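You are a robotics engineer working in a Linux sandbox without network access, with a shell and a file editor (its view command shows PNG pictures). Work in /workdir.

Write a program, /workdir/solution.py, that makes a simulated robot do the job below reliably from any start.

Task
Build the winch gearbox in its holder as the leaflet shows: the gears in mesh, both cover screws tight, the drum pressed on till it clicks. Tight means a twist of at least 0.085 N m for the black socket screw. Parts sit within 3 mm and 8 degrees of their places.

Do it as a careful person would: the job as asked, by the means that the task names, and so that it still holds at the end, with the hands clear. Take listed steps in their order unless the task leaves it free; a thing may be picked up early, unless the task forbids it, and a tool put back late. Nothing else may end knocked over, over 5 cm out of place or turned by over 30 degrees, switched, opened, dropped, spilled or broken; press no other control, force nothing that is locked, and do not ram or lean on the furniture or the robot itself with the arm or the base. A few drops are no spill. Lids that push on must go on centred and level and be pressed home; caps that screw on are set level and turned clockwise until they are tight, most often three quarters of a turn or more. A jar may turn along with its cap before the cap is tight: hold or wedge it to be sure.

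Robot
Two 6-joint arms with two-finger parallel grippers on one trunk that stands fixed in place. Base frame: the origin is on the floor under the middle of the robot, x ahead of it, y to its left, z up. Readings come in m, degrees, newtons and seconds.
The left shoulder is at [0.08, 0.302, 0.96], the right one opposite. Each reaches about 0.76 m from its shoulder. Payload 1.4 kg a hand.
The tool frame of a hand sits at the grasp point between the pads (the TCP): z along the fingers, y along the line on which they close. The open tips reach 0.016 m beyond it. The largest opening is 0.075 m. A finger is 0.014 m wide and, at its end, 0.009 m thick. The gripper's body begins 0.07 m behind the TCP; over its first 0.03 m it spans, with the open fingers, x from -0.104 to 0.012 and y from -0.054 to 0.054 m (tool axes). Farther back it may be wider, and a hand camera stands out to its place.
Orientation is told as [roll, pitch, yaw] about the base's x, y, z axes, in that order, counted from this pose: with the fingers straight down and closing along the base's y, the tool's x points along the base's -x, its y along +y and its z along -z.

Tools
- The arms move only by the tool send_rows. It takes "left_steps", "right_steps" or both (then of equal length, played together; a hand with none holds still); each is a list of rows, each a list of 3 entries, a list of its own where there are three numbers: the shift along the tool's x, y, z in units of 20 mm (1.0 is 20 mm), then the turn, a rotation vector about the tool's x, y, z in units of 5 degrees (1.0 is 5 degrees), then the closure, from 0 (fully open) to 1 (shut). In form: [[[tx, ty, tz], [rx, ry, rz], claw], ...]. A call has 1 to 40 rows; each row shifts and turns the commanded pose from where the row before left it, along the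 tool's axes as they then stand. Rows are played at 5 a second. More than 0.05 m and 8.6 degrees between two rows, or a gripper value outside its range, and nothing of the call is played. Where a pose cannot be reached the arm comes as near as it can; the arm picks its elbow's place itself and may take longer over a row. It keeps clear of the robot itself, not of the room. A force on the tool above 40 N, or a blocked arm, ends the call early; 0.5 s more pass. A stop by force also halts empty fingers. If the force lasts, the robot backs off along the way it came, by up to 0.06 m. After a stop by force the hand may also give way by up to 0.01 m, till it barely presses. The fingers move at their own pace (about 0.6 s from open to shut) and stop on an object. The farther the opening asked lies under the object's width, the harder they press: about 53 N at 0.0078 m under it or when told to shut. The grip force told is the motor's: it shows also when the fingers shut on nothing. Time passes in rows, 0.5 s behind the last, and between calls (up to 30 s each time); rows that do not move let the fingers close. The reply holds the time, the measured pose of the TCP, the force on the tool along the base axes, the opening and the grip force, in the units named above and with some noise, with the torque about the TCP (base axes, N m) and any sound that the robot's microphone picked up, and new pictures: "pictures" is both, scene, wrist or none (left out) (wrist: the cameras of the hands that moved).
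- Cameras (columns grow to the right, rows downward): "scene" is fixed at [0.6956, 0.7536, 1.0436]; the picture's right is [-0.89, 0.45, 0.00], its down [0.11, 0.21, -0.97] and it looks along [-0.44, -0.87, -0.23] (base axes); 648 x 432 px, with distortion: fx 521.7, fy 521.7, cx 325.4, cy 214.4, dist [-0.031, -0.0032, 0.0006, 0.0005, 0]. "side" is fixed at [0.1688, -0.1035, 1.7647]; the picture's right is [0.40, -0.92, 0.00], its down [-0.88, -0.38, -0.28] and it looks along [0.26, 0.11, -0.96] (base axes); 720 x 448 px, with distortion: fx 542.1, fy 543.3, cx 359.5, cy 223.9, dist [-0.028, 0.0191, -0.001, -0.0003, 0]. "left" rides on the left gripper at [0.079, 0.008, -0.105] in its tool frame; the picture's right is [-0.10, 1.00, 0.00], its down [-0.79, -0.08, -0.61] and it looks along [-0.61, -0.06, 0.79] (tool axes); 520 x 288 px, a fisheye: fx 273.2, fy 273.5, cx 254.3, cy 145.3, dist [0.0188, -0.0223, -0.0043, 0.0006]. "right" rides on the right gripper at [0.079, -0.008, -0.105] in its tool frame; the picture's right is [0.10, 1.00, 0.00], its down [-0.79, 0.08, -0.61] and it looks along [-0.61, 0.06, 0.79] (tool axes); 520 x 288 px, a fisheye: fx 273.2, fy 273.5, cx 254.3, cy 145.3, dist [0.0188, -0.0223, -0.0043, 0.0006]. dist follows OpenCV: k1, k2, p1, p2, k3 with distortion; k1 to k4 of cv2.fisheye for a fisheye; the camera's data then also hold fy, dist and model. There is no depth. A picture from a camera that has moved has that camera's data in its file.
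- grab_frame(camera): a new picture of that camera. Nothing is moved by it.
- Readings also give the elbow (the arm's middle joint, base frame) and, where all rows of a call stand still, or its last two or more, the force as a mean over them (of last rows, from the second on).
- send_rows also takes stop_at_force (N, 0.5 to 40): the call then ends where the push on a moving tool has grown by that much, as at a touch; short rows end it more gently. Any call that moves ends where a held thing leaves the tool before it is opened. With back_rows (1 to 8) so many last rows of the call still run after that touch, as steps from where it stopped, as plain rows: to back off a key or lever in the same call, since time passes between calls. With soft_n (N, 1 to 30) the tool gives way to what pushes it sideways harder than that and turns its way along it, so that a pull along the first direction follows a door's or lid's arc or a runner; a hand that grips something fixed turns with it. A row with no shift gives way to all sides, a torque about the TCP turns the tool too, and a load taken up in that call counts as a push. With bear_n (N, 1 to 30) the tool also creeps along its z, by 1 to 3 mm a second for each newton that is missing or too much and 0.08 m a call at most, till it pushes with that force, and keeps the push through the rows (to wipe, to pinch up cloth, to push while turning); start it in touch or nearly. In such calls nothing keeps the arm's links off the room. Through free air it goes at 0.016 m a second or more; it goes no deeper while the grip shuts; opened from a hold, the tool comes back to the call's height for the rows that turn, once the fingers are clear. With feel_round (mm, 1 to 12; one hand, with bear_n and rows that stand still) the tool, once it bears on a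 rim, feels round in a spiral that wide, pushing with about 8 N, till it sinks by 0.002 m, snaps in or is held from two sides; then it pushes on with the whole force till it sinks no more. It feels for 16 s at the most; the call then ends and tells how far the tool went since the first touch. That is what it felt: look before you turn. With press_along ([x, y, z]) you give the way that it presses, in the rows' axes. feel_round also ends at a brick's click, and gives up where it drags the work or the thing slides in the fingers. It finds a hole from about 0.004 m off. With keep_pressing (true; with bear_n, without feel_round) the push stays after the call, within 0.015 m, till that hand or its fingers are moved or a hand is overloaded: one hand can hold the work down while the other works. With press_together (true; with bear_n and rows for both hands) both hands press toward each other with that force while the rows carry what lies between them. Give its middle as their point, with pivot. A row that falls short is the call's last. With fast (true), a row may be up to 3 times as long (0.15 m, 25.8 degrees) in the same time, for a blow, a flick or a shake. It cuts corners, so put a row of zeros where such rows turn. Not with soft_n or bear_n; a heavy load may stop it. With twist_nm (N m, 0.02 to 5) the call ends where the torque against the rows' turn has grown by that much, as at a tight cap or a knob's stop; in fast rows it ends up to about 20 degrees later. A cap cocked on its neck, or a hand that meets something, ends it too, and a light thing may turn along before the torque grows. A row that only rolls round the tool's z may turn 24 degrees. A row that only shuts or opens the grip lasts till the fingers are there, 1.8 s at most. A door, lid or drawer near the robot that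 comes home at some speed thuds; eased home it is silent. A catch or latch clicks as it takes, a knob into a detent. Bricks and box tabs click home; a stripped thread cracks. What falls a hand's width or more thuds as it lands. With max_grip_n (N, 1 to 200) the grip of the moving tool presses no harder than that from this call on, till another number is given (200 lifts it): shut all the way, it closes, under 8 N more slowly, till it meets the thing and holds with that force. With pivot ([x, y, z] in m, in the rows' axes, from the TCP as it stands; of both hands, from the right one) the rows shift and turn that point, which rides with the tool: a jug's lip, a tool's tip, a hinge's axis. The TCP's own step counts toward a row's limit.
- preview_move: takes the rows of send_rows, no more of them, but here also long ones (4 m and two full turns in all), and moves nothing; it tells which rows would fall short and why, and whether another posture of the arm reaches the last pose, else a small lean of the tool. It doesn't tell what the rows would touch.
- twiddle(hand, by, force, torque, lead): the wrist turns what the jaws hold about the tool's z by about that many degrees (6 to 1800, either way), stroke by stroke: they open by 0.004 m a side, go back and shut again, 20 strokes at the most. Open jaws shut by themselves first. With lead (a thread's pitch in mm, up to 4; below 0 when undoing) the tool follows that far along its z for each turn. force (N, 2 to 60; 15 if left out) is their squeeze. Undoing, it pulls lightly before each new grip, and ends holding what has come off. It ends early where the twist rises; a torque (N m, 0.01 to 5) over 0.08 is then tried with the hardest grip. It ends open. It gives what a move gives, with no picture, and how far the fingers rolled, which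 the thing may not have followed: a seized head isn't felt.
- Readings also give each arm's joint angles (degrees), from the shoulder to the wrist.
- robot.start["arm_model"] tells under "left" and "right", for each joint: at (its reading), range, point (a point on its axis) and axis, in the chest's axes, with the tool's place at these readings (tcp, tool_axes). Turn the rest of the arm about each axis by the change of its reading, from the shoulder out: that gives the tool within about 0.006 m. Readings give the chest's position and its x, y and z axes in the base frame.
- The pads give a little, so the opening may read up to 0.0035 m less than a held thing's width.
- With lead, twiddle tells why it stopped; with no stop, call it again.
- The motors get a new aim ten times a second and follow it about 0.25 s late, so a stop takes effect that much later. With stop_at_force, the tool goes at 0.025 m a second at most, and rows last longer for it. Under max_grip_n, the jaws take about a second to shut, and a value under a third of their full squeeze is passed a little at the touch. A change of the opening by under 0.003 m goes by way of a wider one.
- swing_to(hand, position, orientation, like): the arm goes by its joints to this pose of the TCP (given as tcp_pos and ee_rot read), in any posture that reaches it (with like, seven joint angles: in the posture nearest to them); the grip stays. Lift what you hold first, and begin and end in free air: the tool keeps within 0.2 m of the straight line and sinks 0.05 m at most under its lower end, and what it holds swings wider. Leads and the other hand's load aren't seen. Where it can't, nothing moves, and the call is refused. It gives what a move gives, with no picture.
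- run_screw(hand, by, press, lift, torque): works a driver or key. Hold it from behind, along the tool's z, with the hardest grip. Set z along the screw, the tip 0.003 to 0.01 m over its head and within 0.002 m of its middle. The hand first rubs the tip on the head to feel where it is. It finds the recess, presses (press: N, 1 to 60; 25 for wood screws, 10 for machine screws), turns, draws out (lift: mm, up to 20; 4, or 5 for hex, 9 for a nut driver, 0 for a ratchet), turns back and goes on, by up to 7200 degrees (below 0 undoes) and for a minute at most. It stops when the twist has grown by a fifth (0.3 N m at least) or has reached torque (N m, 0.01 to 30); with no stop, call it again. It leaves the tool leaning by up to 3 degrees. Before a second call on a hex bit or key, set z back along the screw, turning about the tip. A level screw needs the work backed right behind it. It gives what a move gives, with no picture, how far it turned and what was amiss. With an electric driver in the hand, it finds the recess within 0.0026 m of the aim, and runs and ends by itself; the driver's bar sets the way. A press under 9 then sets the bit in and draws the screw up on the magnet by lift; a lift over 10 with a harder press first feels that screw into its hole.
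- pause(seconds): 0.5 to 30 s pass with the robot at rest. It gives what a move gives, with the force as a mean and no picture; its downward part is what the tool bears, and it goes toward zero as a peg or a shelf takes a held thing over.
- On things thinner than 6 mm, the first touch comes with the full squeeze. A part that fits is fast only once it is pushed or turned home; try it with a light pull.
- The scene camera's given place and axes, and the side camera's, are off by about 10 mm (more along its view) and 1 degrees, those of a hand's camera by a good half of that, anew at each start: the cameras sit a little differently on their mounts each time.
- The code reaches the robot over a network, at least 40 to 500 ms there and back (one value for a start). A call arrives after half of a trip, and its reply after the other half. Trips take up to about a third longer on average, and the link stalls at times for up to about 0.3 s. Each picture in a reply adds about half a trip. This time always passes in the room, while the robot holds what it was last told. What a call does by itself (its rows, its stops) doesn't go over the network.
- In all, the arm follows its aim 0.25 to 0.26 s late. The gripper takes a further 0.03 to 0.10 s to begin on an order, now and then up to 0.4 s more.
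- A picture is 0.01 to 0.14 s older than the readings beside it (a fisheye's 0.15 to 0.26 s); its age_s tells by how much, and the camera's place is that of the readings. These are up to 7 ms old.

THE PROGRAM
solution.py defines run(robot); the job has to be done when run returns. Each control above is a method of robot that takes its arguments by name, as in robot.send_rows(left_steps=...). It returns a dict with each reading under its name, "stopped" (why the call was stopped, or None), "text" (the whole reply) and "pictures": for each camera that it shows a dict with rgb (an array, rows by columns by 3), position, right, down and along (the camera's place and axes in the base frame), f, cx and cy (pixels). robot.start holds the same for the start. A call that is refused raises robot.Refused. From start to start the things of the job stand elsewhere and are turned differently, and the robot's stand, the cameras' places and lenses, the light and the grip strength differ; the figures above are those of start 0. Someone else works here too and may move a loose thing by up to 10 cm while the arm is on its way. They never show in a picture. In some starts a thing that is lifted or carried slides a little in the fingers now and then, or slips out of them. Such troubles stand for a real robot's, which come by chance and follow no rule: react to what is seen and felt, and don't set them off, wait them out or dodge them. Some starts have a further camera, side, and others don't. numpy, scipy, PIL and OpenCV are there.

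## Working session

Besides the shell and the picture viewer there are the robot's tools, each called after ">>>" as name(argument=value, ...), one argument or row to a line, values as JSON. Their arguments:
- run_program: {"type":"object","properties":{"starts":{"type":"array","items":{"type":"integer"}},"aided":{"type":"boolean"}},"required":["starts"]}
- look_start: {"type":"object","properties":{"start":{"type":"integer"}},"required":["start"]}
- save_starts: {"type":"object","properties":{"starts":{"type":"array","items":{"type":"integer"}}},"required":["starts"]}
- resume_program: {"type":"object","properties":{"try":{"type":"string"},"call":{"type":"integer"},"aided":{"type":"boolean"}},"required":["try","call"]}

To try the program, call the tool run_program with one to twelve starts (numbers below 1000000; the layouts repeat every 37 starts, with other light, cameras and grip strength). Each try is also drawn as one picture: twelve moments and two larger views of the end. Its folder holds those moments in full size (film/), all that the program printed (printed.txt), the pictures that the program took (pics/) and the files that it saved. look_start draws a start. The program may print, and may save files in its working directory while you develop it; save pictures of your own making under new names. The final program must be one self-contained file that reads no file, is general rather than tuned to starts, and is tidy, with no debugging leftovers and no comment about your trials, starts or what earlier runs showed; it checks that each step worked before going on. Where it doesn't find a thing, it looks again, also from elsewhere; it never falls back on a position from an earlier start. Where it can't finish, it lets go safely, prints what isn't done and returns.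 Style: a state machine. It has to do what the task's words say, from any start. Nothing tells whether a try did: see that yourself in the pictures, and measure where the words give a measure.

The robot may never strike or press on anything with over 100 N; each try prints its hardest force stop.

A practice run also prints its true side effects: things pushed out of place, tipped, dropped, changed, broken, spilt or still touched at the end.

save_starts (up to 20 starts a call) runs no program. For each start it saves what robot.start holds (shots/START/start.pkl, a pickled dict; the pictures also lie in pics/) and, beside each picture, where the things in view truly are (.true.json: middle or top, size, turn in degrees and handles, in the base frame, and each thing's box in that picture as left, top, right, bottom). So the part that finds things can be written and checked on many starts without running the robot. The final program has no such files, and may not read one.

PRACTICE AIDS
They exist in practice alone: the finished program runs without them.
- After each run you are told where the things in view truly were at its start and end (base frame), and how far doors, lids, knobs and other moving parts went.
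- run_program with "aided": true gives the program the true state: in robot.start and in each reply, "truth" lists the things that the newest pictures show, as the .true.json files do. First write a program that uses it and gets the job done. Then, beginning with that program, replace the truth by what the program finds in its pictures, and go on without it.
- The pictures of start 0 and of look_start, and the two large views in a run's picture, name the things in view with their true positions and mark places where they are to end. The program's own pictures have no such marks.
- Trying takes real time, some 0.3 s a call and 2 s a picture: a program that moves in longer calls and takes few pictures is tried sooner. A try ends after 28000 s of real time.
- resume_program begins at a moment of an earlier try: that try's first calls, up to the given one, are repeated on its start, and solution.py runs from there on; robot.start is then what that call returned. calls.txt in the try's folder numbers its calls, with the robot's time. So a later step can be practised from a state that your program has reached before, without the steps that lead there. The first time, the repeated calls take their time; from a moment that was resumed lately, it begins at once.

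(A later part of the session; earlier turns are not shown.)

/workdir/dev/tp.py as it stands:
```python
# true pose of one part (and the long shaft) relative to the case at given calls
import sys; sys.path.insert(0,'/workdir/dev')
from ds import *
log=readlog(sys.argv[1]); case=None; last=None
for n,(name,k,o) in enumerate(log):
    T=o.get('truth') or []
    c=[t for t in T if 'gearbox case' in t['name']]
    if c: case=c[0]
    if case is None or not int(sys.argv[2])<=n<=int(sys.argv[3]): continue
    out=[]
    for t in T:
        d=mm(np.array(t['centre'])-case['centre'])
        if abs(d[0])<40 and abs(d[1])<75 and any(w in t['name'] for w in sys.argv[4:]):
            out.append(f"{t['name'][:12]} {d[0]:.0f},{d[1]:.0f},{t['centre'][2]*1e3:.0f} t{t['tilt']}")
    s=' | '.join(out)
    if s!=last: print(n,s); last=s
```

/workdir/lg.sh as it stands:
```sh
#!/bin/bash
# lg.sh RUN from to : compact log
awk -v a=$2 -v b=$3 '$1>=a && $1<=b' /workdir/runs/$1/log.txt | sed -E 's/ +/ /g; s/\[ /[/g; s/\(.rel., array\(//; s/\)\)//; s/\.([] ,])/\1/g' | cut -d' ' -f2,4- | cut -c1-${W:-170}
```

```bash
cd /workdir; python3 dev/tp.py 039_start65 58 210 bush; W=150 ./lg.sh 039_start65 190 225
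```

```text
58 bronze bush -1,38,755 t0
59 bronze bush -1,38,755 t0 | bronze bush 1,-23,778 t0
60 bronze bush -1,38,755 t0 | bronze bush 1,-23,778 t1
61 bronze bush -1,38,755 t0 | bronze bush 0,-23,767 t0
63 bronze bush -1,38,755 t0 | bronze bush 1,-23,762 t0
64 bronze bush -1,38,755 t0 | bronze bush -1,-23,761 t1
65 bronze bush -1,38,755 t0 | bronze bush -1,-24,768 t1
67 bronze bush -1,38,755 t0 | bronze bush -1,-22,768 t0
69 bronze bush -1,38,755 t0 | bronze bush -1,-22,755 t0
71 bronze bush 0,38,755 t0 | bronze bush 0,-22,755 t0
92 bronze bush 0,38,755 t0 | bronze bush 2,-22,810 t0 | bronze bush 0,-22,755 t0
93 bronze bush 0,38,755 t0 | bronze bush 3,-21,776 t0 | bronze bush 0,-22,755 t0
95 bronze bush 0,38,755 t0 | bronze bush 1,-22,769 t1 | bronze bush 0,-22,755 t0
97 bronze bush 0,38,755 t0 | bronze bush 1,-22,769 t0 | bronze bush 0,-22,755 t0
98 bronze bush 0,38,755 t0 | bronze bush 1,-22,769 t0 | bronze bush 0,-23,755 t0
99 bronze bush 0,38,755 t0 | bronze bush -2,-25,769 t1 | bronze bush 0,-23,755 t0
100 bronze bush 0,38,755 t0 | bronze bush 1,-23,773 t1 | bronze bush 0,-23,755 t0
102 bronze bush 0,38,755 t0 | bronze bush 1,-23,769 t1 | bronze bush 0,-23,755 t0
103 bronze bush 0,38,755 t0 | bronze bush 1,-23,769 t0 | bronze bush 0,-23,755 t0
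104 bronze bush 0,38,755 t0 | bronze bush -2,-25,769 t1 | bronze bush 0,-23,755 t0
105 bronze bush 0,38,755 t0 | bronze bush 3,-21,773 t1 | bronze bush 0,-23,755 t0
107 bronze bush 0,38,755 t0 | bronze bush 3,-21,769 t1 | bronze bush 0,-23,755 t0
108 bronze bush 0,38,755 t0 | bronze bush 0,-23,769 t0 | bronze bush 0,-23,755 t0
109 bronze bush 0,38,755 t0 | bronze bush 2,-23,774 t1 | bronze bush 0,-23,755 t0
110 bronze bush 0,38,755 t0 | bronze bush 2,-22,773 t1 | bronze bush 0,-23,755 t0
111 bronze bush 0,38,755 t0 | bronze bush 2,-23,769 t1 | bronze bush 0,-23,755 t0
112 bronze bush 0,38,755 t0 | bronze bush -1,-25,769 t1 | bronze bush 0,-23,755 t0
113 bronze bush 0,38,755 t0 | bronze bush 1,-22,774 t1 | bronze bush 0,-23,755 t0
115 bronze bush 0,38,755 t0 | bronze bush 2,-22,769 t1 | bronze bush 0,-23,755 t0
116 bronze bush 0,38,755 t0 | bronze bush 0,-25,769 t1 | bronze bush 0,-23,755 t0
117 bronze bush 0,38,755 t0 | bronze bush 1,-22,774 t1 | bronze bush 0,-23,755 t0
118 bronze bush 0,38,755 t0 | bronze bush 0,-22,774 t1 | bronze bush 0,-23,755 t0
119 bronze bush 0,38,755 t0 | bronze bush 0,-22,769 t1 | bronze bush 0,-23,755 t0
120 bronze bush 0,38,755 t0 | bronze bush -3,-23,769 t0 | bronze bush 0,-23,755 t0
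121 bronze bush 0,38,755 t0 | bronze bush 1,-21,774 t1 | bronze bush 0,-23,755 t0
123 bronze bush 0,38,755 t0 | bronze bush 1,-21,769 t1 | bronze bush 0,-23,755 t0
124 bronze bush 0,38,755 t0 | bronze bush -2,-23,769 t0 | bronze bush 0,-23,755 t0
125 bronze bush 0,38,755 t0 | bronze bush 2,-21,773 t1 | bronze bush 0,-23,755 t0
127 bronze bush 0,38,755 t0 | bronze bush 2,-21,769 t1 | bronze bush 0,-23,755 t0
128 bronze bush 0,38,755 t0 | bronze bush -1,-22,769 t1 | bronze bush 0,-23,755 t0
129 bronze bush 0,38,755 t0 | bronze bush 0,-22,774 t1 | bronze bush 0,-23,755 t0
131 bronze bush 0,38,755 t0 | bronze bush -1,-22,769 t1 | bronze bush 0,-23,755 t0
132 bronze bush 0,38,755 t0 | bronze bush -4,-24,769 t1 | bronze bush 0,-23,755 t0
133 bronze bush 0,38,755 t0 | bronze bush 0,-22,773 t1 | bronze bush 0,-23,755 t0
135 bronze bush 0,38,755 t0 | bronze bush 0,-22,769 t1 | bronze bush 0,-23,755 t0
136 bronze bush 0,38,755 t0 | bronze bush -3,-24,769 t0 | bronze bush 0,-23,755 t0
137 bronze bush 0,38,755 t0 | bronze bush 3,-21,774 t1 | bronze bush 0,-23,755 t0
139 bronze bush 0,38,755 t0 | bronze bush 3,-21,769 t1 | bronze bush 0,-23,755 t0
140 bronze bush 0,38,755 t0 | bronze bush 0,-22,769 t0 | bronze bush 0,-23,755 t0
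141 bronze bush 0,38,755 t0 | bronze bush 2,-23,773 t1 | bronze bush 0,-23,755 t0
143 bronze bush 0,38,755 t0 | bronze bush 2,-22,769 t1 | bronze bush 0,-23,755 t0
144 bronze bush 0,38,755 t0 | bronze bush -2,-25,769 t1 | bronze bush 0,-23,755 t0
145 bronze bush 0,38,755 t0 | bronze bush 3,-23,773 t1 | bronze bush 0,-23,755 t0
147 bronze bush 0,38,755 t0 | bronze bush 2,-22,769 t1 | bronze bush 0,-23,755 t0
148 bronze bush 0,38,755 t0 | bronze bush 0,-24,769 t0 | bronze bush 0,-23,755 t0
149 bronze bush 0,38,755 t0 | bronze bush 3,-21,773 t1 | bronze bush 0,-23,755 t0
151 bronze bush 0,38,755 t0 | bronze bush 4,-21,769 t1 | bronze bush 0,-23,755 t0
152 bronze bush 0,38,755 t0 | bronze bush 2,-23,769 t0 | bronze bush 0,-23,755 t0
153 bronze bush 0,38,755 t0 | bronze bush 2,-20,774 t1 | bronze bush 0,-23,755 t0
155 bronze bush 0,38,755 t0 | bronze bush 3,-20,769 t1 | bronze bush 0,-23,755 t0
156 bronze bush 0,38,755 t0 | bronze bush 0,-23,769 t0 | bronze bush 0,-23,755 t0
157 bronze bush 0,38,755 t0 | bronze bush 2,-21,774 t1 | bronze bush 0,-23,755 t0
158 bronze bush 0,38,755 t0 | bronze bush 2,-21,773 t1 | bronze bush 0,-23,755 t0
159 bronze bush 0,38,755 t0 | bronze bush 2,-20,769 t1 | bronze bush 0,-23,755 t0
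160 bronze bush 0,38,755 t0 | bronze bush -1,-22,769 t0 | bronze bush 0,-23,755 t0
161 bronze bush 0,38,755 t0 | bronze bush 3,-21,773 t1 | bronze bush 0,-23,755 t0
163 bronze bush 0,38,755 t0 | bronze bush 3,-21,769 t1 | bronze bush 0,-23,755 t0
164 bronze bush 0,38,755 t0 | bronze bush 0,-24,769 t0 | bronze bush 0,-23,755 t0
165 bronze bush 0,38,755 t0 | bronze bush 3,-19,773 t1 | bronze bush 0,-23,755 t0
167 bronze bush 0,38,755 t0 | bronze bush 4,-19,769 t1 | bronze bush 0,-23,755 t0
168 bronze bush 0,38,755 t0 | bronze bush 1,-21,769 t0 | bronze bush 0,-23,755 t0
169 bronze bush 0,38,755 t0 | bronze bush -2,-22,775 t1 | bronze bush 0,-23,755 t0
171 bronze bush 0,38,755 t0 | bronze bush -1,-22,769 t1 | bronze bush 0,-23,755 t0
172 bronze bush 0,38,755 t0 | bronze bush -5,-24,769 t1 | bronze bush 0,-23,755 t0
173 bronze bush 0,38,755 t0 | bronze bush 4,-21,773 t1 | bronze bush 0,-23,755 t0
175 bronze bush 0,38,755 t0 | bronze bush 4,-21,769 t1 | bronze bush 0,-23,755 t0
176 bronze bush 0,38,755 t0 | bronze bush 1,-23,769 t0 | bronze bush 0,-23,755 t0
177 bronze bush 0,38,755 t0 | bronze bush -1,-24,774 t1 | bronze bush 0,-23,755 t0
179 bronze bush 0,38,755 t0 | bronze bush -1,-24,769 t1 | bronze bush 0,-23,755 t0
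180 bronze bush 0,38,755 t0 | bronze bush -4,-27,769 t0 | bronze bush 0,-23,755 t0
181 bronze bush 0,38,755 t0 | bronze bush 0,-22,773 t1 | bronze bush 0,-23,755 t0
183 bronze bush 0,38,755 t0 | bronze bush -1,-21,769 t1 | bronze bush 0,-23,755 t0
184 bronze bush 0,38,755 t0 | bronze bush -3,-22,769 t0 | bronze bush 0,-23,755 t0
185 bronze bush 0,38,755 t0 | bronze bush 1,-19,774 t1 | bronze bush 0,-23,755 t0
187 bronze bush 0,38,755 t0 | bronze bush 2,-19,769 t1 | bronze bush 0,-23,755 t0
188 bronze bush 0,38,755 t0 | bronze bush -1,-21,769 t0 | bronze bush 0,-23,755 t0
189 bronze bush 0,38,755 t0 | bronze bush 4,-23,773 t1 | bronze bush 0,-23,755 t0
191 bronze bush 0,38,755 t0 | bronze bush 3,-23,769 t1 | bronze bush 0,-23,755 t0
192 bronze bush 0,38,755 t0 | bronze bush 0,-25,769 t0 | bronze bush 0,-23,755 t0
193 bronze bush 0,38,755 t0 | bronze bush 0,-23,755 t0
190 look thread [0.2 -0.1 -0.2] [2.4 -0.9 20.6]
191 thread sink touch 13 [1.4, -0.9, 16.6] F [0 0 0] w 15.60 STOP 
192 twist_in wiggle 8 [-1.7, -3.6, 15.3] F [2 -0 9] w 15.60 
192 !! TROUBLE the bush does not go in
192 == recover bush
192 == put_aside bush
192 == carry bush
193 go_toward move 22 [369.1 51.2 755.2] F [-3 3 2] w 15.60 
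193 == set_down bush
194 set_down sink touch 15 [368 51.4 735 ] F [-2 2 5] w 15.60 
195 let_go set_opening 2 [368.6 51.2 734.1] F [-1 1 2] w 24.20 
195 == examine bush
196 go_toward move 17 [364 46.5 798.1] F [-1 1 2] w 75.00 
197 look views_from [-0.1 0.7 -0.5] 
198 go_toward move 24 [373 47.5 797.4] F [0 0 2] w 75.00 
199 look views_from [-0.3 0.7 -0.4] 
199 see_thing [369 51.7 740 ] d [0 0 0 -0.4 -0.1 -0 ] share 0.72 ([0.369, 0.052, 0.747], 0, 4.0)
199 likeness 0.86
199 see_thing [368.7 51.8 740 ] d [0 0 0 -0.3 0.1 0 ] share 0.82 ([0.369, 0.052, 0.747], 0, 4.0)
199 likeness 0.85
199 found bush [368.7 51.8 746.7] 0 0 ([0.369, 0.052, 0.747], 0, 4.0) choose
199 == choose bush
199 plan bush [368.7 51.8 740 ] right (0, 4, 0) 31.00 goal [279.8 77.7 748.7] 60 step 8.89 tilt 4
199 == approach bush
200 go_toward move 29 [239.6 432.1 949.1] F [1 1 1] w 75.00 
201 go_toward move 25 [366 52.1 781.4] F [0 -0 1] w 31.20 
202 look approach [0.3 -1.8 0 ] 
202 see_thing [366.7 48.6 740 ] d [0 0 0 -2 -3.2 -0 ] share 0.24 ([0.279, 0.077, 0.755], 0, -24.0)
202 likeness 0.00
202 == grip bush
203 descend move 4 [366.9 51.4 770.8] F [-1 -2 1] w 31.20 
204 look grip [-0.2 0.2 0.1] 
204 see_thing [367.8 51.3 740 ] d [0 0 0 -1 -0.5 -0 ] share 0.22 ([0.279, 0.077, 0.755], 0, -24.0)
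204 likeness 0.00
205 descend move 3 [368.9 52.4 764.2] F [-0 -1 2] w 31.20 
206 close_on set_opening 2 [369 52.1 764.1] F [-1 -1 1] w 0.00 
206 !! TROUBLE the fingers stand 0 mm apart on the bush
206 == recover bush
207 recover set_opening 2 [368.9 51.9 763.7] F [0 0 1] w 31.10 
207 == search bush
208 go_toward move 18 [344.8 -79.6 880.6] F [1 1 2] w 74.20 
209 look views_from [-0.5 0.5 0.2] 
210 go_toward move 14 [355.5 -27.3 879.2] F [-0 -0 2] w 74.20 
211 look views_from [-0.6 1.1 0.8] 
212 go_toward move 34 [358.6 -3.6 879.4] F [1 0 1] w 74.20 
213 look views_from [0.2 -1.7 -0.6] 
213 found bush [367.7 -44 746.8] 0 0 ([0.367, -0.046, 0.747], 0, -2.0) examine
213 == examine bush
214 go_toward move 32 [362.3 -37.7 813.7] F [-0 0 2] w 74.20 
215 look views_from [0.3 -0.9 0.8] 
216 go_toward move 16 [361.6 -48.1 813.5] F [-1 0 2] w 74.20 
217 look views_from [0.4 -1.4 -0.1] 
217 see_thing [367.5 -45.6 740 ] d [0 0 0 -0.2 -0.7 0 ] share 0.58 ([0.367, -0.046, 0.747], 0, -2.0)
217 likeness 0.84
217 see_thing [367.5 -45.8 740 ] d [0 0 0 0 -0.1 -0 ] share 0.60 ([0.367, -0.046, 0.747], 0, -2.0)
217 likeness 0.80
217 found bush [367.5 -45.8 746.7] 0 0 ([0.367, -0.046, 0.747], 0, -2.0) choose
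217 == choose bush
217 plan bush [367.5 -45.8 740 ] right (36, 4, 0) 31.00 goal [279.8 77.7 748.7] 60 step 9.24 tilt 4
217 == approach bush
218 go_toward move 16 [367.8 -45.4 781 ] F [-2 -2 1] w 31.20 
219 look approach [0 -1.2 0.5] 
219 see_thing [367.3 -46 740 ] d [0 0 0 -0.3 -0.2 0 ] share 0.63 ([0.367, -0.046, 0.747], 0, -2.0)
219 likeness 0.87
219 == grip bush
220 descend move 4 [367.7 -45.4 770.8] F [-0 -0 1] w 31.20 
221 look grip [0.5 -0 0.1] 
221 see_thing [367.2 -46 740 ] d [0 0 0 -0.1 -0 -0 ] share 0.51 ([0.367, -0.046, 0.747], 0, -2.0)
221 likeness 0.91
222 descend move 3 [367.1 -45.8 764.5] F [-3 -1 1] w 31.20 
223 close_on set_opening 2 [366.9 -45.7 764.4] F [-1 -0 2] w 15.70 
224 look close_on [0.2 -0.3 -0 ] 
224 == carry bush
225 go_toward move 18 [0.8, 0.1, 31.7] F [0 0 2] w 15.70 
```

```bash
cd /workdir; cat src/f_bench.py
```

```text
# --------------------------------------------------------------------------
# Finding what is on the table
# --------------------------------------------------------------------------

WOOD = ('beech', 'table', 'bronze')
DARK = ('black', 'grey')
STEEL = ('grey', 'white', 'black', 'glass')
COLOURS_OF = {'bush': ('bronze',), 'short shaft': STEEL, 'long shaft': STEEL, 'spacer': DARK,
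              'orange gear': ('orange',), 'pinion': ('white',), 'blue gear': ('blue',),
              'cover': ('glass',), 'screw': DARK, 'drum': ('red',)}
BOX_TOP = 75 * MM                   # the height that is assumed of other things on the table
CELL = 2 * MM
CELLS = np.stack(np.meshgrid(*(c + (np.arange(n // 2) + 0.5) * CELL for c, n in zip(Relief.CORNER, Relief.SIZE)),
                             [0.0], indexing='ij'), -1)[:, :, 0]


def cell_of(points):
    return tuple(np.clip(((points[..., :2] - Relief.CORNER) / CELL).astype(int), 0, np.array(CELLS.shape[:2]) - 1).T)


class Thing:
    """A part of the gearbox, and where it is."""

    def __init__(self, kind, pose):
        self.kind, self.pose = kind, pose
        self.examined = False       # whether it has been measured from two sides where it is
        self.turned = 0.0           # the degrees by which a screw has been turned in its hole

    @property
    def shape(self):
        return SHAPES[self.kind]

    def solids(self):
        return [self.pose @ solid for solid in self.shape.solids()]

    @property
    def middle(self):
        return self.pose @ at((0, 0), self.shape.height / 2)

    @property
    def underside(self):
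        return (self.pose @ self.shape.skin())[:, 2].min()

    @property
    def lean(self):
        return np.degrees(np.arccos(np.clip(self.pose.R[2, 2], -1, 1)))

    @property
    def upright(self):
        return self.lean < 8

    def on_level(self, z):
        return Thing(self.kind, self.pose.shifted(UP * (z - self.underside)))

    def rested(self, z=TABLE):
        """Itself as it will lie when it is let go on a level face."""
        leans = LEANS[self.kind][int(self.lean > TIPPING.get(self.kind, 180)):]
        lean = min(leans, key=lambda lean: abs(lean - self.lean))
        x, y, _ = self.pose.R[:, 2]
        return laid(self.kind, self.middle, np.degrees(np.arctan2(-y, -x)) if lean else self.pose.yaw, lean).on_level(z)

    def reverse(self):
        """Takes its other end for its foot."""
        self.pose = self.pose @ Pose([0, 0, self.shape.height], turn([np.pi, 0, 0]))

    def likeness(self, shot):
        return likeness(shot, self.solids(), COLOURS_OF[self.kind])


def laid(kind, middle, yaw, lean):
    """A thing whose foot is swung from under its middle toward the heading yaw."""
    R = spin(yaw) @ turn([0, -np.radians(lean), 0])
    return Thing(kind, Pose(middle - R[:, 2] * SHAPES[kind].height / 2, R))


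def bearings(kind, middle, leans):
    """A thing of this kind in all the ways in which it could lie with these leans."""
    return [laid(kind, middle, yaw, lean) for lean in leans for yaw in range(0, 360, 30 if lean % 180 else 360)]


def likeness(shot, solids, colours):
    """How well a silhouette agrees with the pixels of these colours, from 0 to 1.

    Also gives how many of its pixels are in view, their share, and how far the colours lie off it.
    """
    corners = shot.project(np.concatenate(solids))
    low = np.maximum(corners.min(0) - 8, 0).astype(int)
    high = np.minimum(corners.max(0) + 9, shot.hidden.shape[::-1]).astype(int)
    if (high - low < 12).any():
        return 0.0, 0, 0, np.zeros(2)
    crop = np.s_[low[1]:high[1], low[0]:high[0]]
    whole = shot.paint(solids)[crop]
    inside = whole & ~shot.hidden[crop]
    own = shot.coloured(colours, crop) & grown(whole, 4)
    if inside.sum() < 0.25 * whole.sum() or not (own & inside).any():
        return 0.0, 0, 0, np.zeros(2)
    found = own | (inside & shot.coloured(STEEL, crop))
    offset = np.mean(np.nonzero(found), 1) - np.mean(np.nonzero(inside), 1)
    score = (found & inside).sum() / (found | inside).sum() * min(1, 1.6 * own[inside].mean())
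    return score, inside.sum(), inside.sum() / whole.sum(), offset[::-1]


def agreement(shots, solids, colours):
    """The likeness in the two best of the pictures that show the solids large enough."""
    scores = [score * min(1, pixels / 60) for score, pixels, *_ in (likeness(s, solids, colours) for s in shots)]
    return np.mean(sorted(scores)[-2:])


def centred(shot, thing):
    """The thing, shifted on its level till it lies on its colour in the picture."""
    for _ in range(3):
        middle = thing.middle
        way = shot.on_level(shot.project(middle) + thing.likeness(shot)[3], middle[2]) - middle
        thing = Thing(thing.kind, thing.pose.shifted(way))
    return thing


def shaft_fit(shot, pose, doubt):
    """A shaft's pose in the block, the share of its edges found, and that of a long one's upper end."""
    pose, share = align(shot, above(SHAPES['short shaft'], BLOCK_TOP - HOLE_FLOOR + 2 * MM), pose,
                        freedom((0.7, 0.7, 0), (doubt, doubt, 0)), 1.5)
    upper = above(SHAPES['long shaft'], SHAPES['short shaft'].height + 3 * MM)
    return pose, share, align(shot, upper, pose, freedom((0.3, 0.3, 0)))[1]


def shaft_top(shot, upright):
    """How far the top of a shaft in its bush leans from the pose upright, and the share of its edges found."""
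    lever = upright.p[2] - TABLE - FLOOR
    leans = np.array([[1, 0, 0, 0, -lever, 0], [0, 1, 0, lever, 0, 0]]) * np.radians(1.8)
    pose, share = align(shot, above(Round([(3, -22, 0)]), -21 * MM), upright,
                        leans.T @ leans + freedom((0.3, 0.3, 0), (0.3, 0.3, 0)), 2.2)
    return at(pose.p - upright.p, 0), share


def match(shots, thing):
    """How well a thing agrees with all of these pictures."""
    scores = [score * np.sqrt(share) for score, _, share, _ in (thing.likeness(shot) for shot in shots)]
    return sum(scores) / (len(shots) + 0.3) - max(0, TABLE - thing.underside) / 0.02


def climb(shots, thing, free):
    """The pose near the thing's that agrees best with the pictures; if free, also in height and lean."""
    def moved(terms):
        return laid(thing.kind, terms[:3], *terms[3:])

    terms = np.r_[thing.middle, thing.pose.yaw, thing.lean]
    steps = np.diag([MM, MM, MM * free, 5 * (free or thing.lean % 179 > 1), 5 * free])
    score = match(shots, thing)
    for scale in (3, 3, 1.5, 1.5, 0.7, 0.7, 0.3):
        for step in [way * step * scale for step in steps[steps.any(1)] for way in (1, -1)]:
            while (better := match(shots, moved(terms + step))) > score:
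                score, terms = better, terms + step
    yaw, lean = terms[3], wrap(terms[4])
    return laid(thing.kind, terms[:3], yaw + 180 * (lean < 0), abs(lean))


def edge_share(shots, thing):
    """The share of its edges that the nearest pictures show."""
    return np.mean([align(shot, thing.shape.outline, centred(shot, thing).pose, freedom(shifts=(1, 1, 0)))[1]
                    for shot in nearest_views(shots, thing.middle[None])] or [0])


def top_view(shots, colours, z, farthest=0.5):
    """For each of CELLS, the share of the views that show these colours at that height; -1 if none."""
    votes, total = np.zeros((2,) + CELLS.shape[:2], np.float32)
    for shot in shots:
        way = CELLS + (UP * z - shot.pose.p)
        near = (norm(way) < farthest) & (way @ shot.pose.R[:, 2] > 0.5 * norm(way))
        uv = shot.project(way[near] + shot.pose.p)
        seen = shot.shows(uv)
        near[near] = seen
        u, v = np.rint(uv[seen]).astype(int).T
        weight = norm(way[near]) ** -3
        votes[near] += weight * shot.coloured(colours)[v, u]
        total[near] += weight
    return np.where(total > 0, votes / (total + 1e-9), -1)


def find_slab(view, half):
    """The level frame of the rectangle that stands out best in a top view, and how well."""
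    reach = int((norm(half) + 0.012) / CELL)
    spots = np.dstack(np.meshgrid(*[np.arange(-reach, reach + 1) * CELL] * 2, indexing='ij'))
    best = Pose([0, 0, TABLE]), 0.0
    for yaw in range(-90, 90, 3):
        beyond = (abs(spots @ spin(yaw)[:2, :2]) - half).max(2)
        inside, around = beyond < 0, (beyond > 0) & (beyond < 0.01)
        merit = cv2.filter2D(np.maximum(view, 0), -1, np.float32(inside / inside.sum() - around / around.sum()))
        if merit.max() > best[1]:
            best = Pose(at(CELLS[np.unravel_index(merit.argmax(), merit.shape)], TABLE), spin(yaw)), merit.max()
    return best


def nearest_views(shots, points):
    """The two pictures that show the points best."""
    rated = [(shot.shows(shot.project(points)).mean(), norm(shot.pose.p - points.mean(0)), shot) for shot in shots]
    return [shot for share, _, shot in sorted(rated, key=lambda r: r[1] / (r[0] ** 2 + 1e-6))[:2] if share > 0.5]


def fit_slab(shots, outline, pose, turns=(0, 180)):
    """The best fit of an outline near a rough pose, which may be the wrong way round."""
    fits = []
    for yaw in turns:
        fit, shares = Pose(pose.p, spin(yaw) @ pose.R), [0.0]
        for k, shot in enumerate(nearest_views(shots, pose @ outline(UP)[0])):
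            fit, share = align(shot, outline, fit, freedom((0, 0, 2), (3, 3, 0)), 0 if k else 2.5)
            shares.append(share)
        fits.append((fit, np.mean(shares[1:] or shares)))
    return max(fits, key=lambda fit: fit[1])


def find_case(shots):
    pose, merit = find_slab(top_view(shots, ('purple',), TABLE + FLOOR, 0.35), CASE_HALF)
    if merit < 0.3:
        return None
    pose, share = fit_slab(shots, case_outline, pose)
    filled = max(likeness(shot, [pose @ solid for solid in CASE_SOLIDS], ('purple',))[0] for shot in shots)
    return pose if share > 0.5 and filled > 0.8 else None


def covers(pose, half, point):
    return (abs((pose.inv() @ point)[:2]) < half).all()


class Bench:
    """The table as far as it is known: the case, the parts, and all that is in the way."""

    def __init__(self):
        self.case = self.block = self.rest = None
        self.loose, self.fitted = [], []
        self.leans = {}             # by their places: how far the tops of the fitted shafts stand aside
        self.ground = np.zeros(CELLS.shape[:2], np.uint8)
        self.mat = self.bare = np.zeros(CELLS.shape[:2], bool)

    def fixtures(self):
        groups = (self.case, CASE_SOLIDS + HOLDER), (self.block, [BLOCK, KEY_STEM, KEY_HANDLE]), (self.rest, REST_BARS)
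        return [TRUNK] + [pose @ solid for pose, solids in groups if pose for solid in solids]

    def relief(self, without=()):
        things = [thing for thing in self.loose + self.fitted if thing not in without]
        return Relief(self.ground, self.fixtures() + [solid for thing in things for solid in thing.solids()])

    def of_kind(self, kind):
        return [thing for thing in self.loose if thing.kind == kind]

    def at_place(self, place):
        """The fitted parts on the axis at this place of the case."""
        axis = self.case @ at((0, place), 0)
        return [thing for thing in self.fitted if norm((thing.pose.p - axis)[:2]) < 4 * MM]

    def with_moved(self, thing, there):
        """The bench as it would be with a loose thing at another place."""
        bench = copy.copy(self)
        bench.loose = [there if other is thing else other for other in self.loose]
        return bench

    def swap_names(self, thing, kind):
        """The thing has proved to be of this kind, so one that was taken for such is of its kind."""
        others = self.of_kind(kind)
        if others:
            others[0].kind, others[0].pose = thing.kind, Pose(at(others[0].middle, others[0].underside))
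        thing.kind = kind
        self.loose.append(self.loose.pop(self.loose.index(thing)))

    def find_again(self, shots, lost):
        """Looks for one thing in new pictures; whether it was found."""
        self.loose = [thing for thing in self.loose if thing is not lost]
        if lost.kind == 'cover':
            found = self.sight_cover(shots)
        else:
            found = lost.kind in SHAFTS and self.sightings(shots, [lost.kind]) or self.sight_fallen(shots, lost.kind)
        if found:
            lost.pose = found[0].pose
        self.loose.append(lost)
        return bool(found)

    def read(self, shots, wanted):
        """Takes in a round of pictures. wanted are the kinds of the parts that are not fitted yet."""
        self.read_ground(shots)
        self.read_block(shots)
        self.loose = self.sight_cover(shots) if 'cover' in wanted else []
        self.loose += self.sightings(shots, wanted)
        for kind in wanted:
            if kind != 'cover' and len(self.of_kind(kind)) < wanted.count(kind):
                self.loose += self.sight_fallen(shots, kind)

    def read_block(self, shots):
        """The block is found by the red key that stands at one of its ends."""
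        key = find_slab(top_view(shots, ('red',), TABLE + KEY_HANDLE[:, 2].mean()), KEY_HANDLE.max(0)[:2] - (0, KEY_HOLE))[0]
        guesses = [key @ Pose([0, 0, 0], spin(yaw + half)) @ Pose([0, -KEY_HOLE, 0])
                   for yaw in (-6, -3, 0, 3, 6) for half in (0, 180)]
        fits = [fit_slab(shots, block_outline, guess, (0,)) for guess in guesses + [self.block] if guess]
        pose, share = max(fits, key=lambda fit: fit[1] + agreement(shots, [fit[0] @ BLOCK], WOOD))
        if share > 0.25:
            self.block = pose

    def shafts_in_block(self, shots):
        """A rating for each length of shaft in each hole of the block that holds one."""
        for y in BLOCK_HOLES:
            pose = Pose(self.block @ at((0, y), HOLE_FLOOR))
            fits = [shaft_fit(shot, pose, 1) for shot in nearest_views(shots, pose.p[None] + UP * 0.04)]
            if fits and np.mean([fit[1] for fit in fits]) > 0.42:
                yield 1.5, Thing('short shaft', pose)
                yield 1.5 + np.mean([fit[2] for fit in fits]), Thing('long shaft', pose)

    def sight_cover(self, shots):
        """The cover, on its rest or flat on the table."""
        found = []
        for z in (REST_TOP, 0) if self.rest else (REST_TOP,):
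            pose, merit = find_slab(top_view(shots, ('glass',), TABLE + z + 4 * MM), CASE_HALF)
            if merit > 0.3:
                found.append(fit_slab(shots, SHAPES['cover'].outline, pose.shifted(UP * z)))
        if not found:
            return []
        pose = max(found, key=lambda fit: fit[1])[0]
        if pose.p[2] > TABLE + REST_TOP / 2:
            self.rest = pose.shifted(-UP * REST_TOP)
        return [Thing('cover', pose)]

    def read_ground(self, shots):
        """Maps the mat, the bare table, and the height of the large things that stand on it.

        Dark things count as boxes, with any paper that juts out from their top; white ones, like the
        leaflet, rise away from the robot.
        """
        teal, wood, dark, white = (top_view(shots, colours, MAT) for colours in
                                   (('mat',), ('table', 'beech'), DARK, ('white',)))
        _, patches, stats, _ = cv2.connectedComponentsWithStats(np.uint8(grown(grown(teal > 0.5, -2), 4)))
        if len(stats) < 2:
            raise Trouble('the cutting mat is not in view')
        self.mat = grown(patches == 1 + stats[1:, cv2.CC_STAT_AREA].argmax(), -2)
        self.bare = self.mat | (wood > 0.3)
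        near, right = np.percentile(CELLS[self.bare][:, :2], 0.3, axis=0)
        other = (teal >= 0) & (teal + wood < 0.12) & (CELLS[..., 0] > near + 0.015) & (CELLS[..., 1] > right + 0.015)
        boxes = grown(grown(other & (dark > 0.5), -9), 9)
        _, patches = cv2.connectedComponents(np.uint8(grown(grown(other & ~boxes, -7), 7)))
        slopes = (np.bincount(patches.ravel(), white.ravel() > 0.6) * CELL ** 2 > 0.003)[patches] & (patches > 0)
        depth = np.zeros(slopes.shape)
        for k in range(1, len(depth)):
            depth[k] = np.where(slopes[k] | ((teal[k] < 0) & (depth[k - 1] > 0)), depth[k - 1] + CELL, 0)
        paper = grown(boxes, 15) & (top_view(shots, ('white',), TABLE + BOX_TOP) > 0.5)
        heights = np.maximum(np.where(depth > 0, 1.45 * depth + 8 * MM, 0), grown(boxes | paper, 4) * (BOX_TOP + 5 * MM))
        self.ground = np.minimum(heights / MM, 255).astype(np.uint8)

    def may_stand_at(self, point):
        """Whether a part is to be expected with its foot at this point, on the table or on the cover."""
        if point[2] > TABLE:
            return any(covers(cover.pose, CASE_HALF + 4 * MM, point) for cover in self.of_kind('cover'))
        taken = [(cover.pose, CASE_HALF) for cover in self.of_kind('cover')] + [(self.case, HOLDER_HALF), (self.block, BLOCK_HALF)]
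        return not any(pose and covers(pose, half, point) for pose, half in taken)

    def on_table(self, thing):
        """Whether the thing has bare table around it, or stands on the cover."""
        around = ring(thing.shape.radius + 9 * MM, 0, 24, thing.middle)[0]
        return thing.pose.p[2] > TABLE + 5 * MM or self.bare[cell_of(around)].mean() > 0.45

    def blobs(self, shots, kind):
        """Places for a thing of this kind under the blobs of its colour, each with its nearest picture."""
        shape, found = SHAPES[kind], []
        floors = {TABLE} | {cover.pose.p[2] + cover.shape.height for cover in self.of_kind('cover')}
        for shot in shots:
            mask = grown(grown(shot.coloured(COLOURS_OF[kind]), 1), -1)
            _, _, stats, centres = cv2.connectedComponentsWithStats(np.uint8(mask))
            for z in floors:
                feet = shot.on_level(centres[1:], z + shape.height / 2) - UP * shape.height / 2
                away = norm(feet - shot.pose.p)
                size = stats[1:, cv2.CC_STAT_AREA] * (away / shot.focal[0]) ** 2
                size /= shape.radius * (1.8 * shape.radius + shape.height)
                for k in np.nonzero((away < 0.42) & (size > 0.25) & (size < 2.5))[0]:
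                    thing = Thing(kind, Pose(at(feet[k], z)))
                    if self.may_stand_at(thing.pose.p) and self.on_table(thing):
                        found.append((away[k] / min(size[k], 0.7), thing, shot))
        kept = []
        for _, thing, shot in sorted(found, key=lambda blob: blob[0]):
            if sum(norm(thing.pose.p - other.pose.p) < 6 * MM for other, _ in kept) < 2:
                kept.append((thing, shot))
        return kept

    def sightings(self, shots, wanted):
        """The likeliest places of the wanted parts as they are laid out, apart from the known things."""
        rated = list(self.shafts_in_block(shots)) if self.block else []
        for kind in sorted(set(wanted) - {'cover', *SHAFTS}):
            for thing, shot in self.blobs(shots, kind):
                for bearing in bearings(kind, thing.middle, LEANS[kind][:2 if kind == 'screw' else 1]):
                    guess = centred(shot, bearing.on_level(thing.pose.p[2]))
                    if guess.likeness(shot)[0] < 0.35:
                        continue
                    if agreement(shots, guess.solids(), COLOURS_OF[kind]) > 0.3:
                        views = [view for view in shots if view.shows(view.project(guess.middle))]
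                        rated.append((0.8 * edge_share(shots, guess) + 0.6 * match(views, guess)
                                      - 0.05 * (not guess.upright), guess))
        found, wanted = [], list(wanted)
        for score, thing in sorted(rated, key=lambda pair: -pair[0]):
            apart = all(norm((thing.middle - other.middle)[:2]) > thing.shape.radius + other.shape.radius
                        for other in found + self.loose if other.kind != 'cover')
            if score > 0.35 and apart and thing.kind in wanted:
                wanted.remove(thing.kind)
                found.append(thing)
        return found

    def without_known(self, shot):
        """The picture with the colours of what is known to be there hidden."""
        pale = ('grey', 'white', 'glass')
        groups = [(thing.solids(), pale if thing.kind == 'cover' else COLOURS_OF[thing.kind] + STEEL)
                  for thing in self.loose + self.fitted]
        for pose, solids, colours in ((self.case, HOLDER, STEEL), (self.block, [BLOCK], WOOD), (self.rest, REST_BARS, WOOD),
                                      (self.block, [KEY_STEM, KEY_HANDLE], STEEL + ('red',))):
            if pose:
                groups.append(([pose @ ((s[:, None] + s) / 2).reshape(-1, 3) for s in solids], colours))
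        plain = copy.copy(shot)
        plain.labels = shot.labels
        for solids, colours in groups:
            plain.hidden = plain.hidden | grown(shot.paint(solids), 2) & shot.coloured(colours)
        return plain

    def spots_of(self, shots, kind):
        """Points over the table at which the pictures agree on a blob of this kind's colour."""
        shape, spots = SHAPES[kind], []
        table = grown(grown(self.bare, 25), -25) & (self.ground == 0)
        masks = [grown(grown(shot.coloured(COLOURS_OF[kind]), -1), 1) for shot in shots]
        blurred = [cv2.GaussianBlur(np.float32(mask), (0, 0), 2.5) for mask in masks]
        for shot, mask in zip(shots, masks):
            _, _, stats, centres = cv2.connectedComponentsWithStats(np.uint8(mask))
            for area, centre in zip(stats[1:, cv2.CC_STAT_AREA], centres[1:]):
                points = shot.on_level(centre, TABLE + np.arange(3, 60, 2) * MM)
                away = norm(points[0] - shot.pose.p)
                size = area * (away / shot.focal[0]) ** 2 / (shape.radius * (1.8 * shape.radius + shape.height))
                if away < 0.42 and 0.2 < size < 3 and table[cell_of(points[0])]:
                    support = sum(sample(image, view.project(points)[None])[0] * view.shows(view.project(points))
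                                  for view, image in zip(shots, blurred)) - 3 * (points[:, 2] - TABLE)
                    spots.append((support.max() * min(size, 0.7), points[support.argmax()]))
        kept = []
        for _, spot in sorted(spots, key=lambda spot: -spot[0]):
            if all(norm(spot - other) > 6 * MM for other in kept):
                kept.append(spot)
        return kept[:8]

    def sight_fallen(self, shots, kind):
        """A part that may lie anywhere and in any way, in a list; that is empty if none is in view."""
        relief, rated = self.relief(), []
        shots = [self.without_known(shot) for shot in shots]
        for spot in self.spots_of(shots, kind):
            views = sorted((shot for shot in shots if shot.shows(shot.project(spot))
                            and relief.seen(shot.pose.p, spot[None] + UP * 3 * MM)),
                           key=lambda shot: norm(shot.pose.p - spot))[:3]
            guesses = []
            for z in {TABLE, relief.under(spot, 1)} if views else ():
                for lean in LEANS[kind]:
                    starts = [centred(views[0], thing.on_level(z)) for thing in bearings(kind, spot, [lean])]
                    guesses.append(climb(views, max(starts, key=lambda thing: match(views, thing)), False))
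            rated += [(match(views, thing) + edge_share(views, thing) - 0.04 * (not thing.upright), thing) for thing in guesses]
            if len(views) > 1:
                starts = bearings(kind, spot, LEANS[kind])
                thing = climb(views, max(starts, key=lambda thing: match(views, thing)), True)
                if relief.under(thing.pose @ thing.shape.skin(), 2).max() > max(thing.underside, TABLE) + 3 * MM:
                    rated.append((match(views, thing) + edge_share(views, thing) - 0.12, thing))
        return [thing for score, thing in sorted(rated, key=lambda pair: -pair[0])[:1] if score > 0.7]
```

```bash
cd /workdir; W=170 ./lg.sh 039_start38 333 520 | grep -v "look views_from\|go_toward" | cut -c1-175
```

```text
336 see_thing [579.2 88.2 740 ] d [0 0 0 0.7 -0.4 -0 ] share 0.50 ([0.579, 0.088, 0.748], 0, -12.0)
336 likeness 0.72
336 see_thing [578.9 88.2 740 ] d [0 0 0 -0.3 0 0 ] share 0.53 ([0.579, 0.088, 0.748], 0, -12.0)
336 likeness 0.70
336 found screw [578.9 88.2 748 ] 0 0 ([0.579, 0.088, 0.748], 0, -12.0) choose
336 == choose screw
336 plan screw [578.9 88.2 740 ] left (0, 20, 0) 24.00 goal [380 -57.4 782.7] -48 step 7.63 BLIND tilt 20
336 == approach screw
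338 look approach [-0.3 0.7 0.8] 
338 == grip screw
339 descend move 5 [576.2 88.2 775 ] F [-6 3 0] w 24.10 
340 look grip [0.2 -0.1 0 ] 
341 descend move 3 [577 87.8 769.5] F [-6 2 2] w 24.10 
342 close_on set_opening 2 [576.7 87.3 768.8] F [-7 3 1] w 8.10 
343 look close_on [0.1 0.8 0.1] 
343 == carry screw
344 STOP stopped in row 4 (left hand): the held thing left the tool; the commanded pose is now the measured one
344 !! TROUBLE the part has slipped out of the fingers
344 == recover screw
345 recover set_opening 2 [576.9 87.9 778.6] F [2 -1 1] w 24.10 
345 == search screw
351 found screw [578.8 87.6 748 ] 0 0 ([0.577, 0.078, 0.744], 76, -17.0) survey
351 == survey screw
380 case [379.8 0.6 740 ] 0.19 block [540.2 105.4 740 ] drum [468 6 740] screw~ [727 -94 743]
380 == choose screw
380 == examine screw
384 see_thing [726.6 -93.7 742.7] d [0 0 -0.1 -0.8 0.2 -0 ] share 0.38 ([0.577, 0.078, 0.744], 76, -17.0)
384 likeness 0.18
384 !! TROUBLE the screw is not where it was
384 == recover screw
384 == search screw
390 found screw [682.3 -99.9 781.3] 36 60 ([0.577, 0.078, 0.744], 76, -17.0) examine
390 == examine screw
394 see_thing [686.1 -97.8 781.7] d [-0 0 2.1 -0.2 -2.7 -0 ] share 0.43 ([0.577, 0.078, 0.744], 76, -17.0)
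394 likeness 0.54
394 see_thing [685.3 -95.7 781.7] d [-0 0 0.8 -0.7 2.1 0 ] share 0.46 ([0.577, 0.078, 0.744], 76, -17.0)
394 likeness 0.63
394 found screw [680.2 -101.4 783.8] 48 75 ([0.577, 0.078, 0.744], 76, -17.0) choose
394 == choose screw
394 !! TROUBLE no way was found to take the screw
394 == recover screw
394 == survey screw
423 case [379.8 0.6 740 ] 0.19 block [540.2 105.3 740 ] drum [468 6 740] screw~ [729 -94 743]
423 == choose screw
423 == examine screw
428 see_thing [728.4 -93.8 742.7] d [0 0 -1 -0.2 -0.1 -0 ] share 0.30 ([0.577, 0.078, 0.744], 76, -17.0)
428 likeness 0.21
428 !! TROUBLE the screw is not where it was
428 == recover screw
428 == search screw
434 found screw [684.3 -99.8 779 ] 28 56 ([0.577, 0.078, 0.744], 76, -17.0) examine
434 == examine screw
438 see_thing [680.7 -98.5 784.7] d [-0 -0 -1.5 -2 0.4 -0 ] share 0.63 ([0.577, 0.078, 0.744], 76, -17.0)
438 likeness 0.70
438 see_thing [682.8 -98.8 784.7] d [0 -0 0.4 2.1 -0.3 0 ] share 0.52 ([0.577, 0.078, 0.744], 76, -17.0)
438 likeness 0.78
438 found screw [677.3 -103.4 786.8] 37 75 ([0.577, 0.078, 0.744], 76, -17.0) choose
438 == choose screw
438 plan screw [683.5 -98.7 784.7] right (-45, 50, 0) 42.10 goal [553 -197 740] 90 ASIDE 0.59 BLIND tilt -19
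438 == approach screw
440 look approach [0 0 0] UNLOCATED 
440 == grip screw
441 descend move 5 [666.6 -104.3 807.4] F [2 1 1] w 41.90 
442 look grip [0 0 0] UNLOCATED 
443 descend move 3 [668.5 -105.3 801.3] F [-6 -2 3] w 41.90 
444 close_on set_opening 2 [667.9 -104.3 800.2] F [-6 -2 2] w 0.00 
444 !! TROUBLE the fingers stand 0 mm apart on the screw
444 == recover screw
445 recover set_opening 2 [668.5 -104.3 800.7] F [-0 0 0] w 42.10 
445 == search screw
451 found screw [678.1 -103.9 786.2] 39 62 ([0.577, 0.078, 0.744], 76, -17.0) examine
451 == examine screw
455 see_thing [689.1 -98.3 780.5] d [-0 0 1.7 1 0.2 0 ] share 0.45 ([0.577, 0.078, 0.744], 76, -17.0)
455 likeness 0.69
455 see_thing [688.1 -97.9 780.5] d [0 -0 0 -1 0.4 -0 ] share 0.64 ([0.577, 0.078, 0.744], 76, -17.0)
455 likeness 0.61
455 found screw [682.2 -102.4 783.6] 37 67 ([0.577, 0.078, 0.744], 76, -17.0) choose
455 == choose screw
455 !! TROUBLE no way was found to take the screw
455 == recover screw
455 == survey screw
484 case [379.8 0.6 740 ] 0.19 block [540.3 105.2 740 ] drum [468 6 740] screw~ [692 -103 782]
484 == choose screw
484 == examine screw
489 see_thing [684.6 -98.8 780.9] d [-0 -0 -1.4 -1.7 0.9 -0 ] share 0.46 ([0.577, 0.078, 0.744], 76, -17.0)
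489 likeness 0.71
489 see_thing [687.8 -98.9 780.9] d [-0 0 0.1 0.1 0.4 0 ] share 0.55 ([0.577, 0.078, 0.744], 76, -17.0)
489 likeness 0.51
489 found screw [681.8 -102.6 784.7] 32 61 ([0.577, 0.078, 0.744], 76, -17.0) choose
489 == choose screw
489 !! TROUBLE no way was found to take the screw
489 == recover screw
489 == survey screw
518 case [379.8 0.6 740 ] 0.19 block [540.3 105.3 740 ] drum [468 6 740] screw [733 -96 740]
518 == choose screw
518 !! TROUBLE no way was found to take the screw
518 == finish screw
```

```bash
cd /workdir; cat dev/replay.py dev/shots.py dev/t_fall.py dev/bench_at.py; W=170 ./lg.sh 039_start38 345 352
```

```text
import sys,os,pickle,numpy as np
run=sys.argv[1]; d=f'/workdir/runs/{run}'
import glob; LOG=[]
for name in sorted(glob.glob(d+'/log*.pkl')):
    f=open(name,'rb')
    while True:
        try: LOG.append(pickle.load(f))
        except EOFError: break
os.makedirs('/tmp/rp_'+run,exist_ok=True); os.chdir('/tmp/rp_'+run)
G={'__name__':'sol'}; exec(compile(open(d+'/solution.py').read(),'sol','exec'),G)
class R:
    class Refused(Exception): pass
    start=LOG[0][2]; i=0
    def __getattr__(s,n):
        def f(**k):
            s.i+=1; assert LOG[s.i][0]==n,(s.i,n); return LOG[s.i][2]
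        return f
G['previews']=lambda r:None
r=R(); out=[]; look=G['Arm'].look; P=lambda p: p and (p.p.copy(),p.R.copy())
def lk(self,picture=None):
    s=look(self,picture); J=G['JOB']; who=[sys._getframe(i).f_code.co_name for i in (1,2,3)]
    if picture is None:
        pl=J.plan
        out.append(dict(n=r.i,who=who,hand=self.hand,rgb=s.rgb.astype(np.uint8),focal=s.focal,centre=s.centre,dist=s.dist,pose=P(s.pose),tool=P(s.tool),hidden=np.packbits(s.hidden),located=s.located,width=self.width,
            truth=LOG[r.i][2].get('truth'),kind=J.thing and J.thing.kind,thing=J.thing and P(J.thing.pose),held=P(J.held),case=P(J.bench.case),step=pl and pl.step and tuple(pl.step),level=sys._getframe(1).f_locals.get('level')))
    return s
fa=G['Bench'].find_again; finds=[]
def fa2(self,shots,lost):
    T=lambda ts:[(t.kind,P(t.pose)) for t in ts if t is not lost]
    finds.append(dict(n=r.i,count=len(shots),kind=lost.kind,was=P(lost.pose),loose=T(self.loose),fitted=T(self.fitted),case=P(self.case),block=P(self.block),rest=P(self.rest),ground=self.ground,mat=self.mat,bare=self.bare))
    return fa(self,shots,lost)
G['Bench'].find_again=fa2
G['Arm'].look=lk; G['show']=lambda *a,**k:None
G['run'](r); pickle.dump(dict(shots=out,finds=finds,truth0=LOG[0][2].get('truth')),open(f'/workdir/v/ds_{run}.pkl','wb')); print(run,len(out),r.i,len(LOG))
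import sys; sys.path.insert(0,'/workdir/dev')
from ds import *
ims=[]
for a in sys.argv[1:]:
    run,ns=a.split(':'); S=load(run)
    for n in map(int,ns.split(',')):
        s=[s for s in S if s.n==n][0]; P=[]
        if s.thing is not None:
            p=s.tool@s.held if s.held is not None else s.thing; P.append((p@SHAPES[s.kind].outline(p.inv()@s.pose.p)[0][::2],(255,255,0)))
        im=overlay(s,P,1.15); cv2.putText(im,f'{run[9:]} {n} {s.who[0]} {s.kind} {"" if s.located else "UNLOC"}',(2,14),0,.5,(255,255,255)); ims.append(im)
sv('/workdir/v/a.png',tile(ims,3))
import sys,time; sys.path.insert(0,'/workdir/dev')
from ds import *
def bench_for(S,kind):
    s=S[0]; B=Bench(); B.case=s.case; T={}
    B.bare=(CELLS[...,0]>.17)&(CELLS[...,0]<.62)&(abs(CELLS[...,1])<.4)
    for v in S:
        for t in v.truth or []:
            if not any(o['name']==t['name'] and norm(np.array(o['centre'])-t['centre'])<.005 for o in T.values()): T[len(T)]=t
    tg=None
    for t in T.values():
        c=np.array(t['centre'])-s.shift; k=[k for k,n in NAMES.items() if n in t['name'] and k!='case' and 'holder' not in t['name']]
        if 'parts block' in t['name']: B.block=Pose(at(c,TABLE),spin(t['yaw']+90))
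        if k:
            th=laid(k[0],c,t['yaw']+90*(k[0]=='cover'),0); th.t=t; B.loose.append(th)
    if B.block is not None:
        key=[t for t in T.values() if 'key' in t['name']]
        if key and (B.block.inv()@(np.array(key[0]['centre'])-s.shift))[1]>0: B.block=Pose(B.block.p,spin(180)@B.block.R)
    c=[t for t in B.loose if t.kind==kind]
    tg=min(c,key=lambda t:norm(t.middle-s.thing.p)-(t.t['tilt']>30)*.1) if c else None
    B.loose=[t for t in B.loose if t is not tg and t.t['tilt']<30 and (t.kind!=kind or kind in ('bush','screw','short shaft'))]
    return B,tg
ims=[]
import os
if os.environ.get('V'):
    _es=edge_share
    def es(views,t):
        e=_es(views,t); print('    ',mm(t.middle),round(t.pose.yaw),round(t.lean),len(views),round(match(views,t),2),round(e,2)); return e
    import lib; lib.edge_share=es
for run in sys.argv[1:]:
    S=[s for s in load(run) if 'search' in s.who]
    for i in range(0,len(S),3):
        V=S[i:i+3]; kind=V[0].kind
        if kind=='cover': continue
        B,tg=bench_for(V,kind); t0=time.time(); f=B.sight_fallen(V,kind)
        print(run,V[0].n,kind,'true',tg and (mm(tg.middle),tg.t['tilt']),'found',f and (mm(f[0].middle),round(f[0].pose.yaw),round(f[0].lean),round(match([B.without_known(v) for v in V],f[0]),2),round(edge_share(V,f[0]),2)),f'{time.time()-t0:.1f}s')
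        if f:
            for v in V:
                c=v.project(f[0].middle); ims.append(overlay(v,[(f[0].pose@f[0].shape.outline(f[0].pose.inv()@v.pose.p)[0],(255,255,0))],3,(c[0]-40,c[1]-40,c[0]+40,c[1]+40)))
sv('/workdir/v/a.png',tile(ims,6))
# bench_at.py RUN CALL : replays the run to the first state that begins at/after CALL, pickles the bench and arms
import sys,os,pickle,glob,numpy as np
def replay_to(run,call):
    d=f'/workdir/runs/{run}'; LOG=[]
    for name in sorted(glob.glob(d+'/log*.pkl')):
        f=open(name,'rb')
        while True:
            try: LOG.append(pickle.load(f))
            except EOFError: break
    os.makedirs('/tmp/rp_'+run,exist_ok=True); os.chdir('/tmp/rp_'+run)
    G={'__name__':'sol'}; exec(compile(open(d+'/solution.py').read(),'sol','exec'),G)
    class Stop(BaseException): pass
    class R:
        class Refused(Exception): pass
        start=LOG[0][2]; i=0
        def __getattr__(s,n):
            def f(**k):
                s.i+=1; assert LOG[s.i][0]==n,(s.i,n); return LOG[s.i][2]
            return f
    G['previews']=lambda r:None; G['show']=lambda *a,**k:None
    r=R(); ch=G['Job'].choose; SH=[]
    rd=G['Bench'].read
    def read(self,shots,wanted): SH[:]=shots; return rd(self,shots,wanted)
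    G['Bench'].read=read
    def choose(self):
        if r.i>=call: raise Stop
        return ch(self)
    choose.__name__='choose'; G['Job'].choose=choose
    try: G['run'](r)
    except Stop: pass
    return G,SH,LOG
if __name__=='__main__':
    run,call=sys.argv[1],int(sys.argv[2]); G,SH,LOG=replay_to(run,call); J=G['JOB']; B=J.bench; P=lambda p: p and (p.p.copy(),p.R.copy())
    T=lambda ts:[(t.kind,P(t.pose)) for t in ts]
    pickle.dump(dict(loose=T(B.loose),fitted=T(B.fitted),case=P(B.case),block=P(B.block),rest=P(B.rest),ground=B.ground,mat=B.mat,bare=B.bare,
      arms=[(a.hand,P(a.mount),a.correction.terms) for a in J.arms],start=LOG[0][2],
      shots=[dict(rgb=s.rgb.astype(np.uint8),focal=s.focal,centre=s.centre,dist=s.dist,pose=P(s.pose),tool=P(s.tool),hidden=np.packbits(s.hidden),located=s.located,mat_colour=getattr(s,'mat_colour',None)) for s in SH]),open(f'/workdir/v/bench_{run}_{call}.pkl','wb'))
345 recover set_opening 2 [576.9 87.9 778.6] F [2 -1 1] w 24.10 
345 == search screw
346 go_toward move 19 [440.8 173.4 879.5] F [2 -1 1] w 74.50 
347 look views_from [-0.5 -1.1 0.7] 
348 go_toward move 20 [486 147 879.9] F [1 -1 1] w 74.50 
349 look views_from [-1.5 -0.3 0 ] 
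350 go_toward move 34 [477.7 153.5 880.3] F [3 -1 1] w 74.50 
351 look views_from [-1 -0.2 1.7] 
351 found screw [578.8 87.6 748 ] 0 0 ([0.577, 0.078, 0.744], 76, -17.0) survey
351 == survey screw
352 go_toward move 14 [268.7 59.8 880.1] F [-1 0 2] w 74.50 
```

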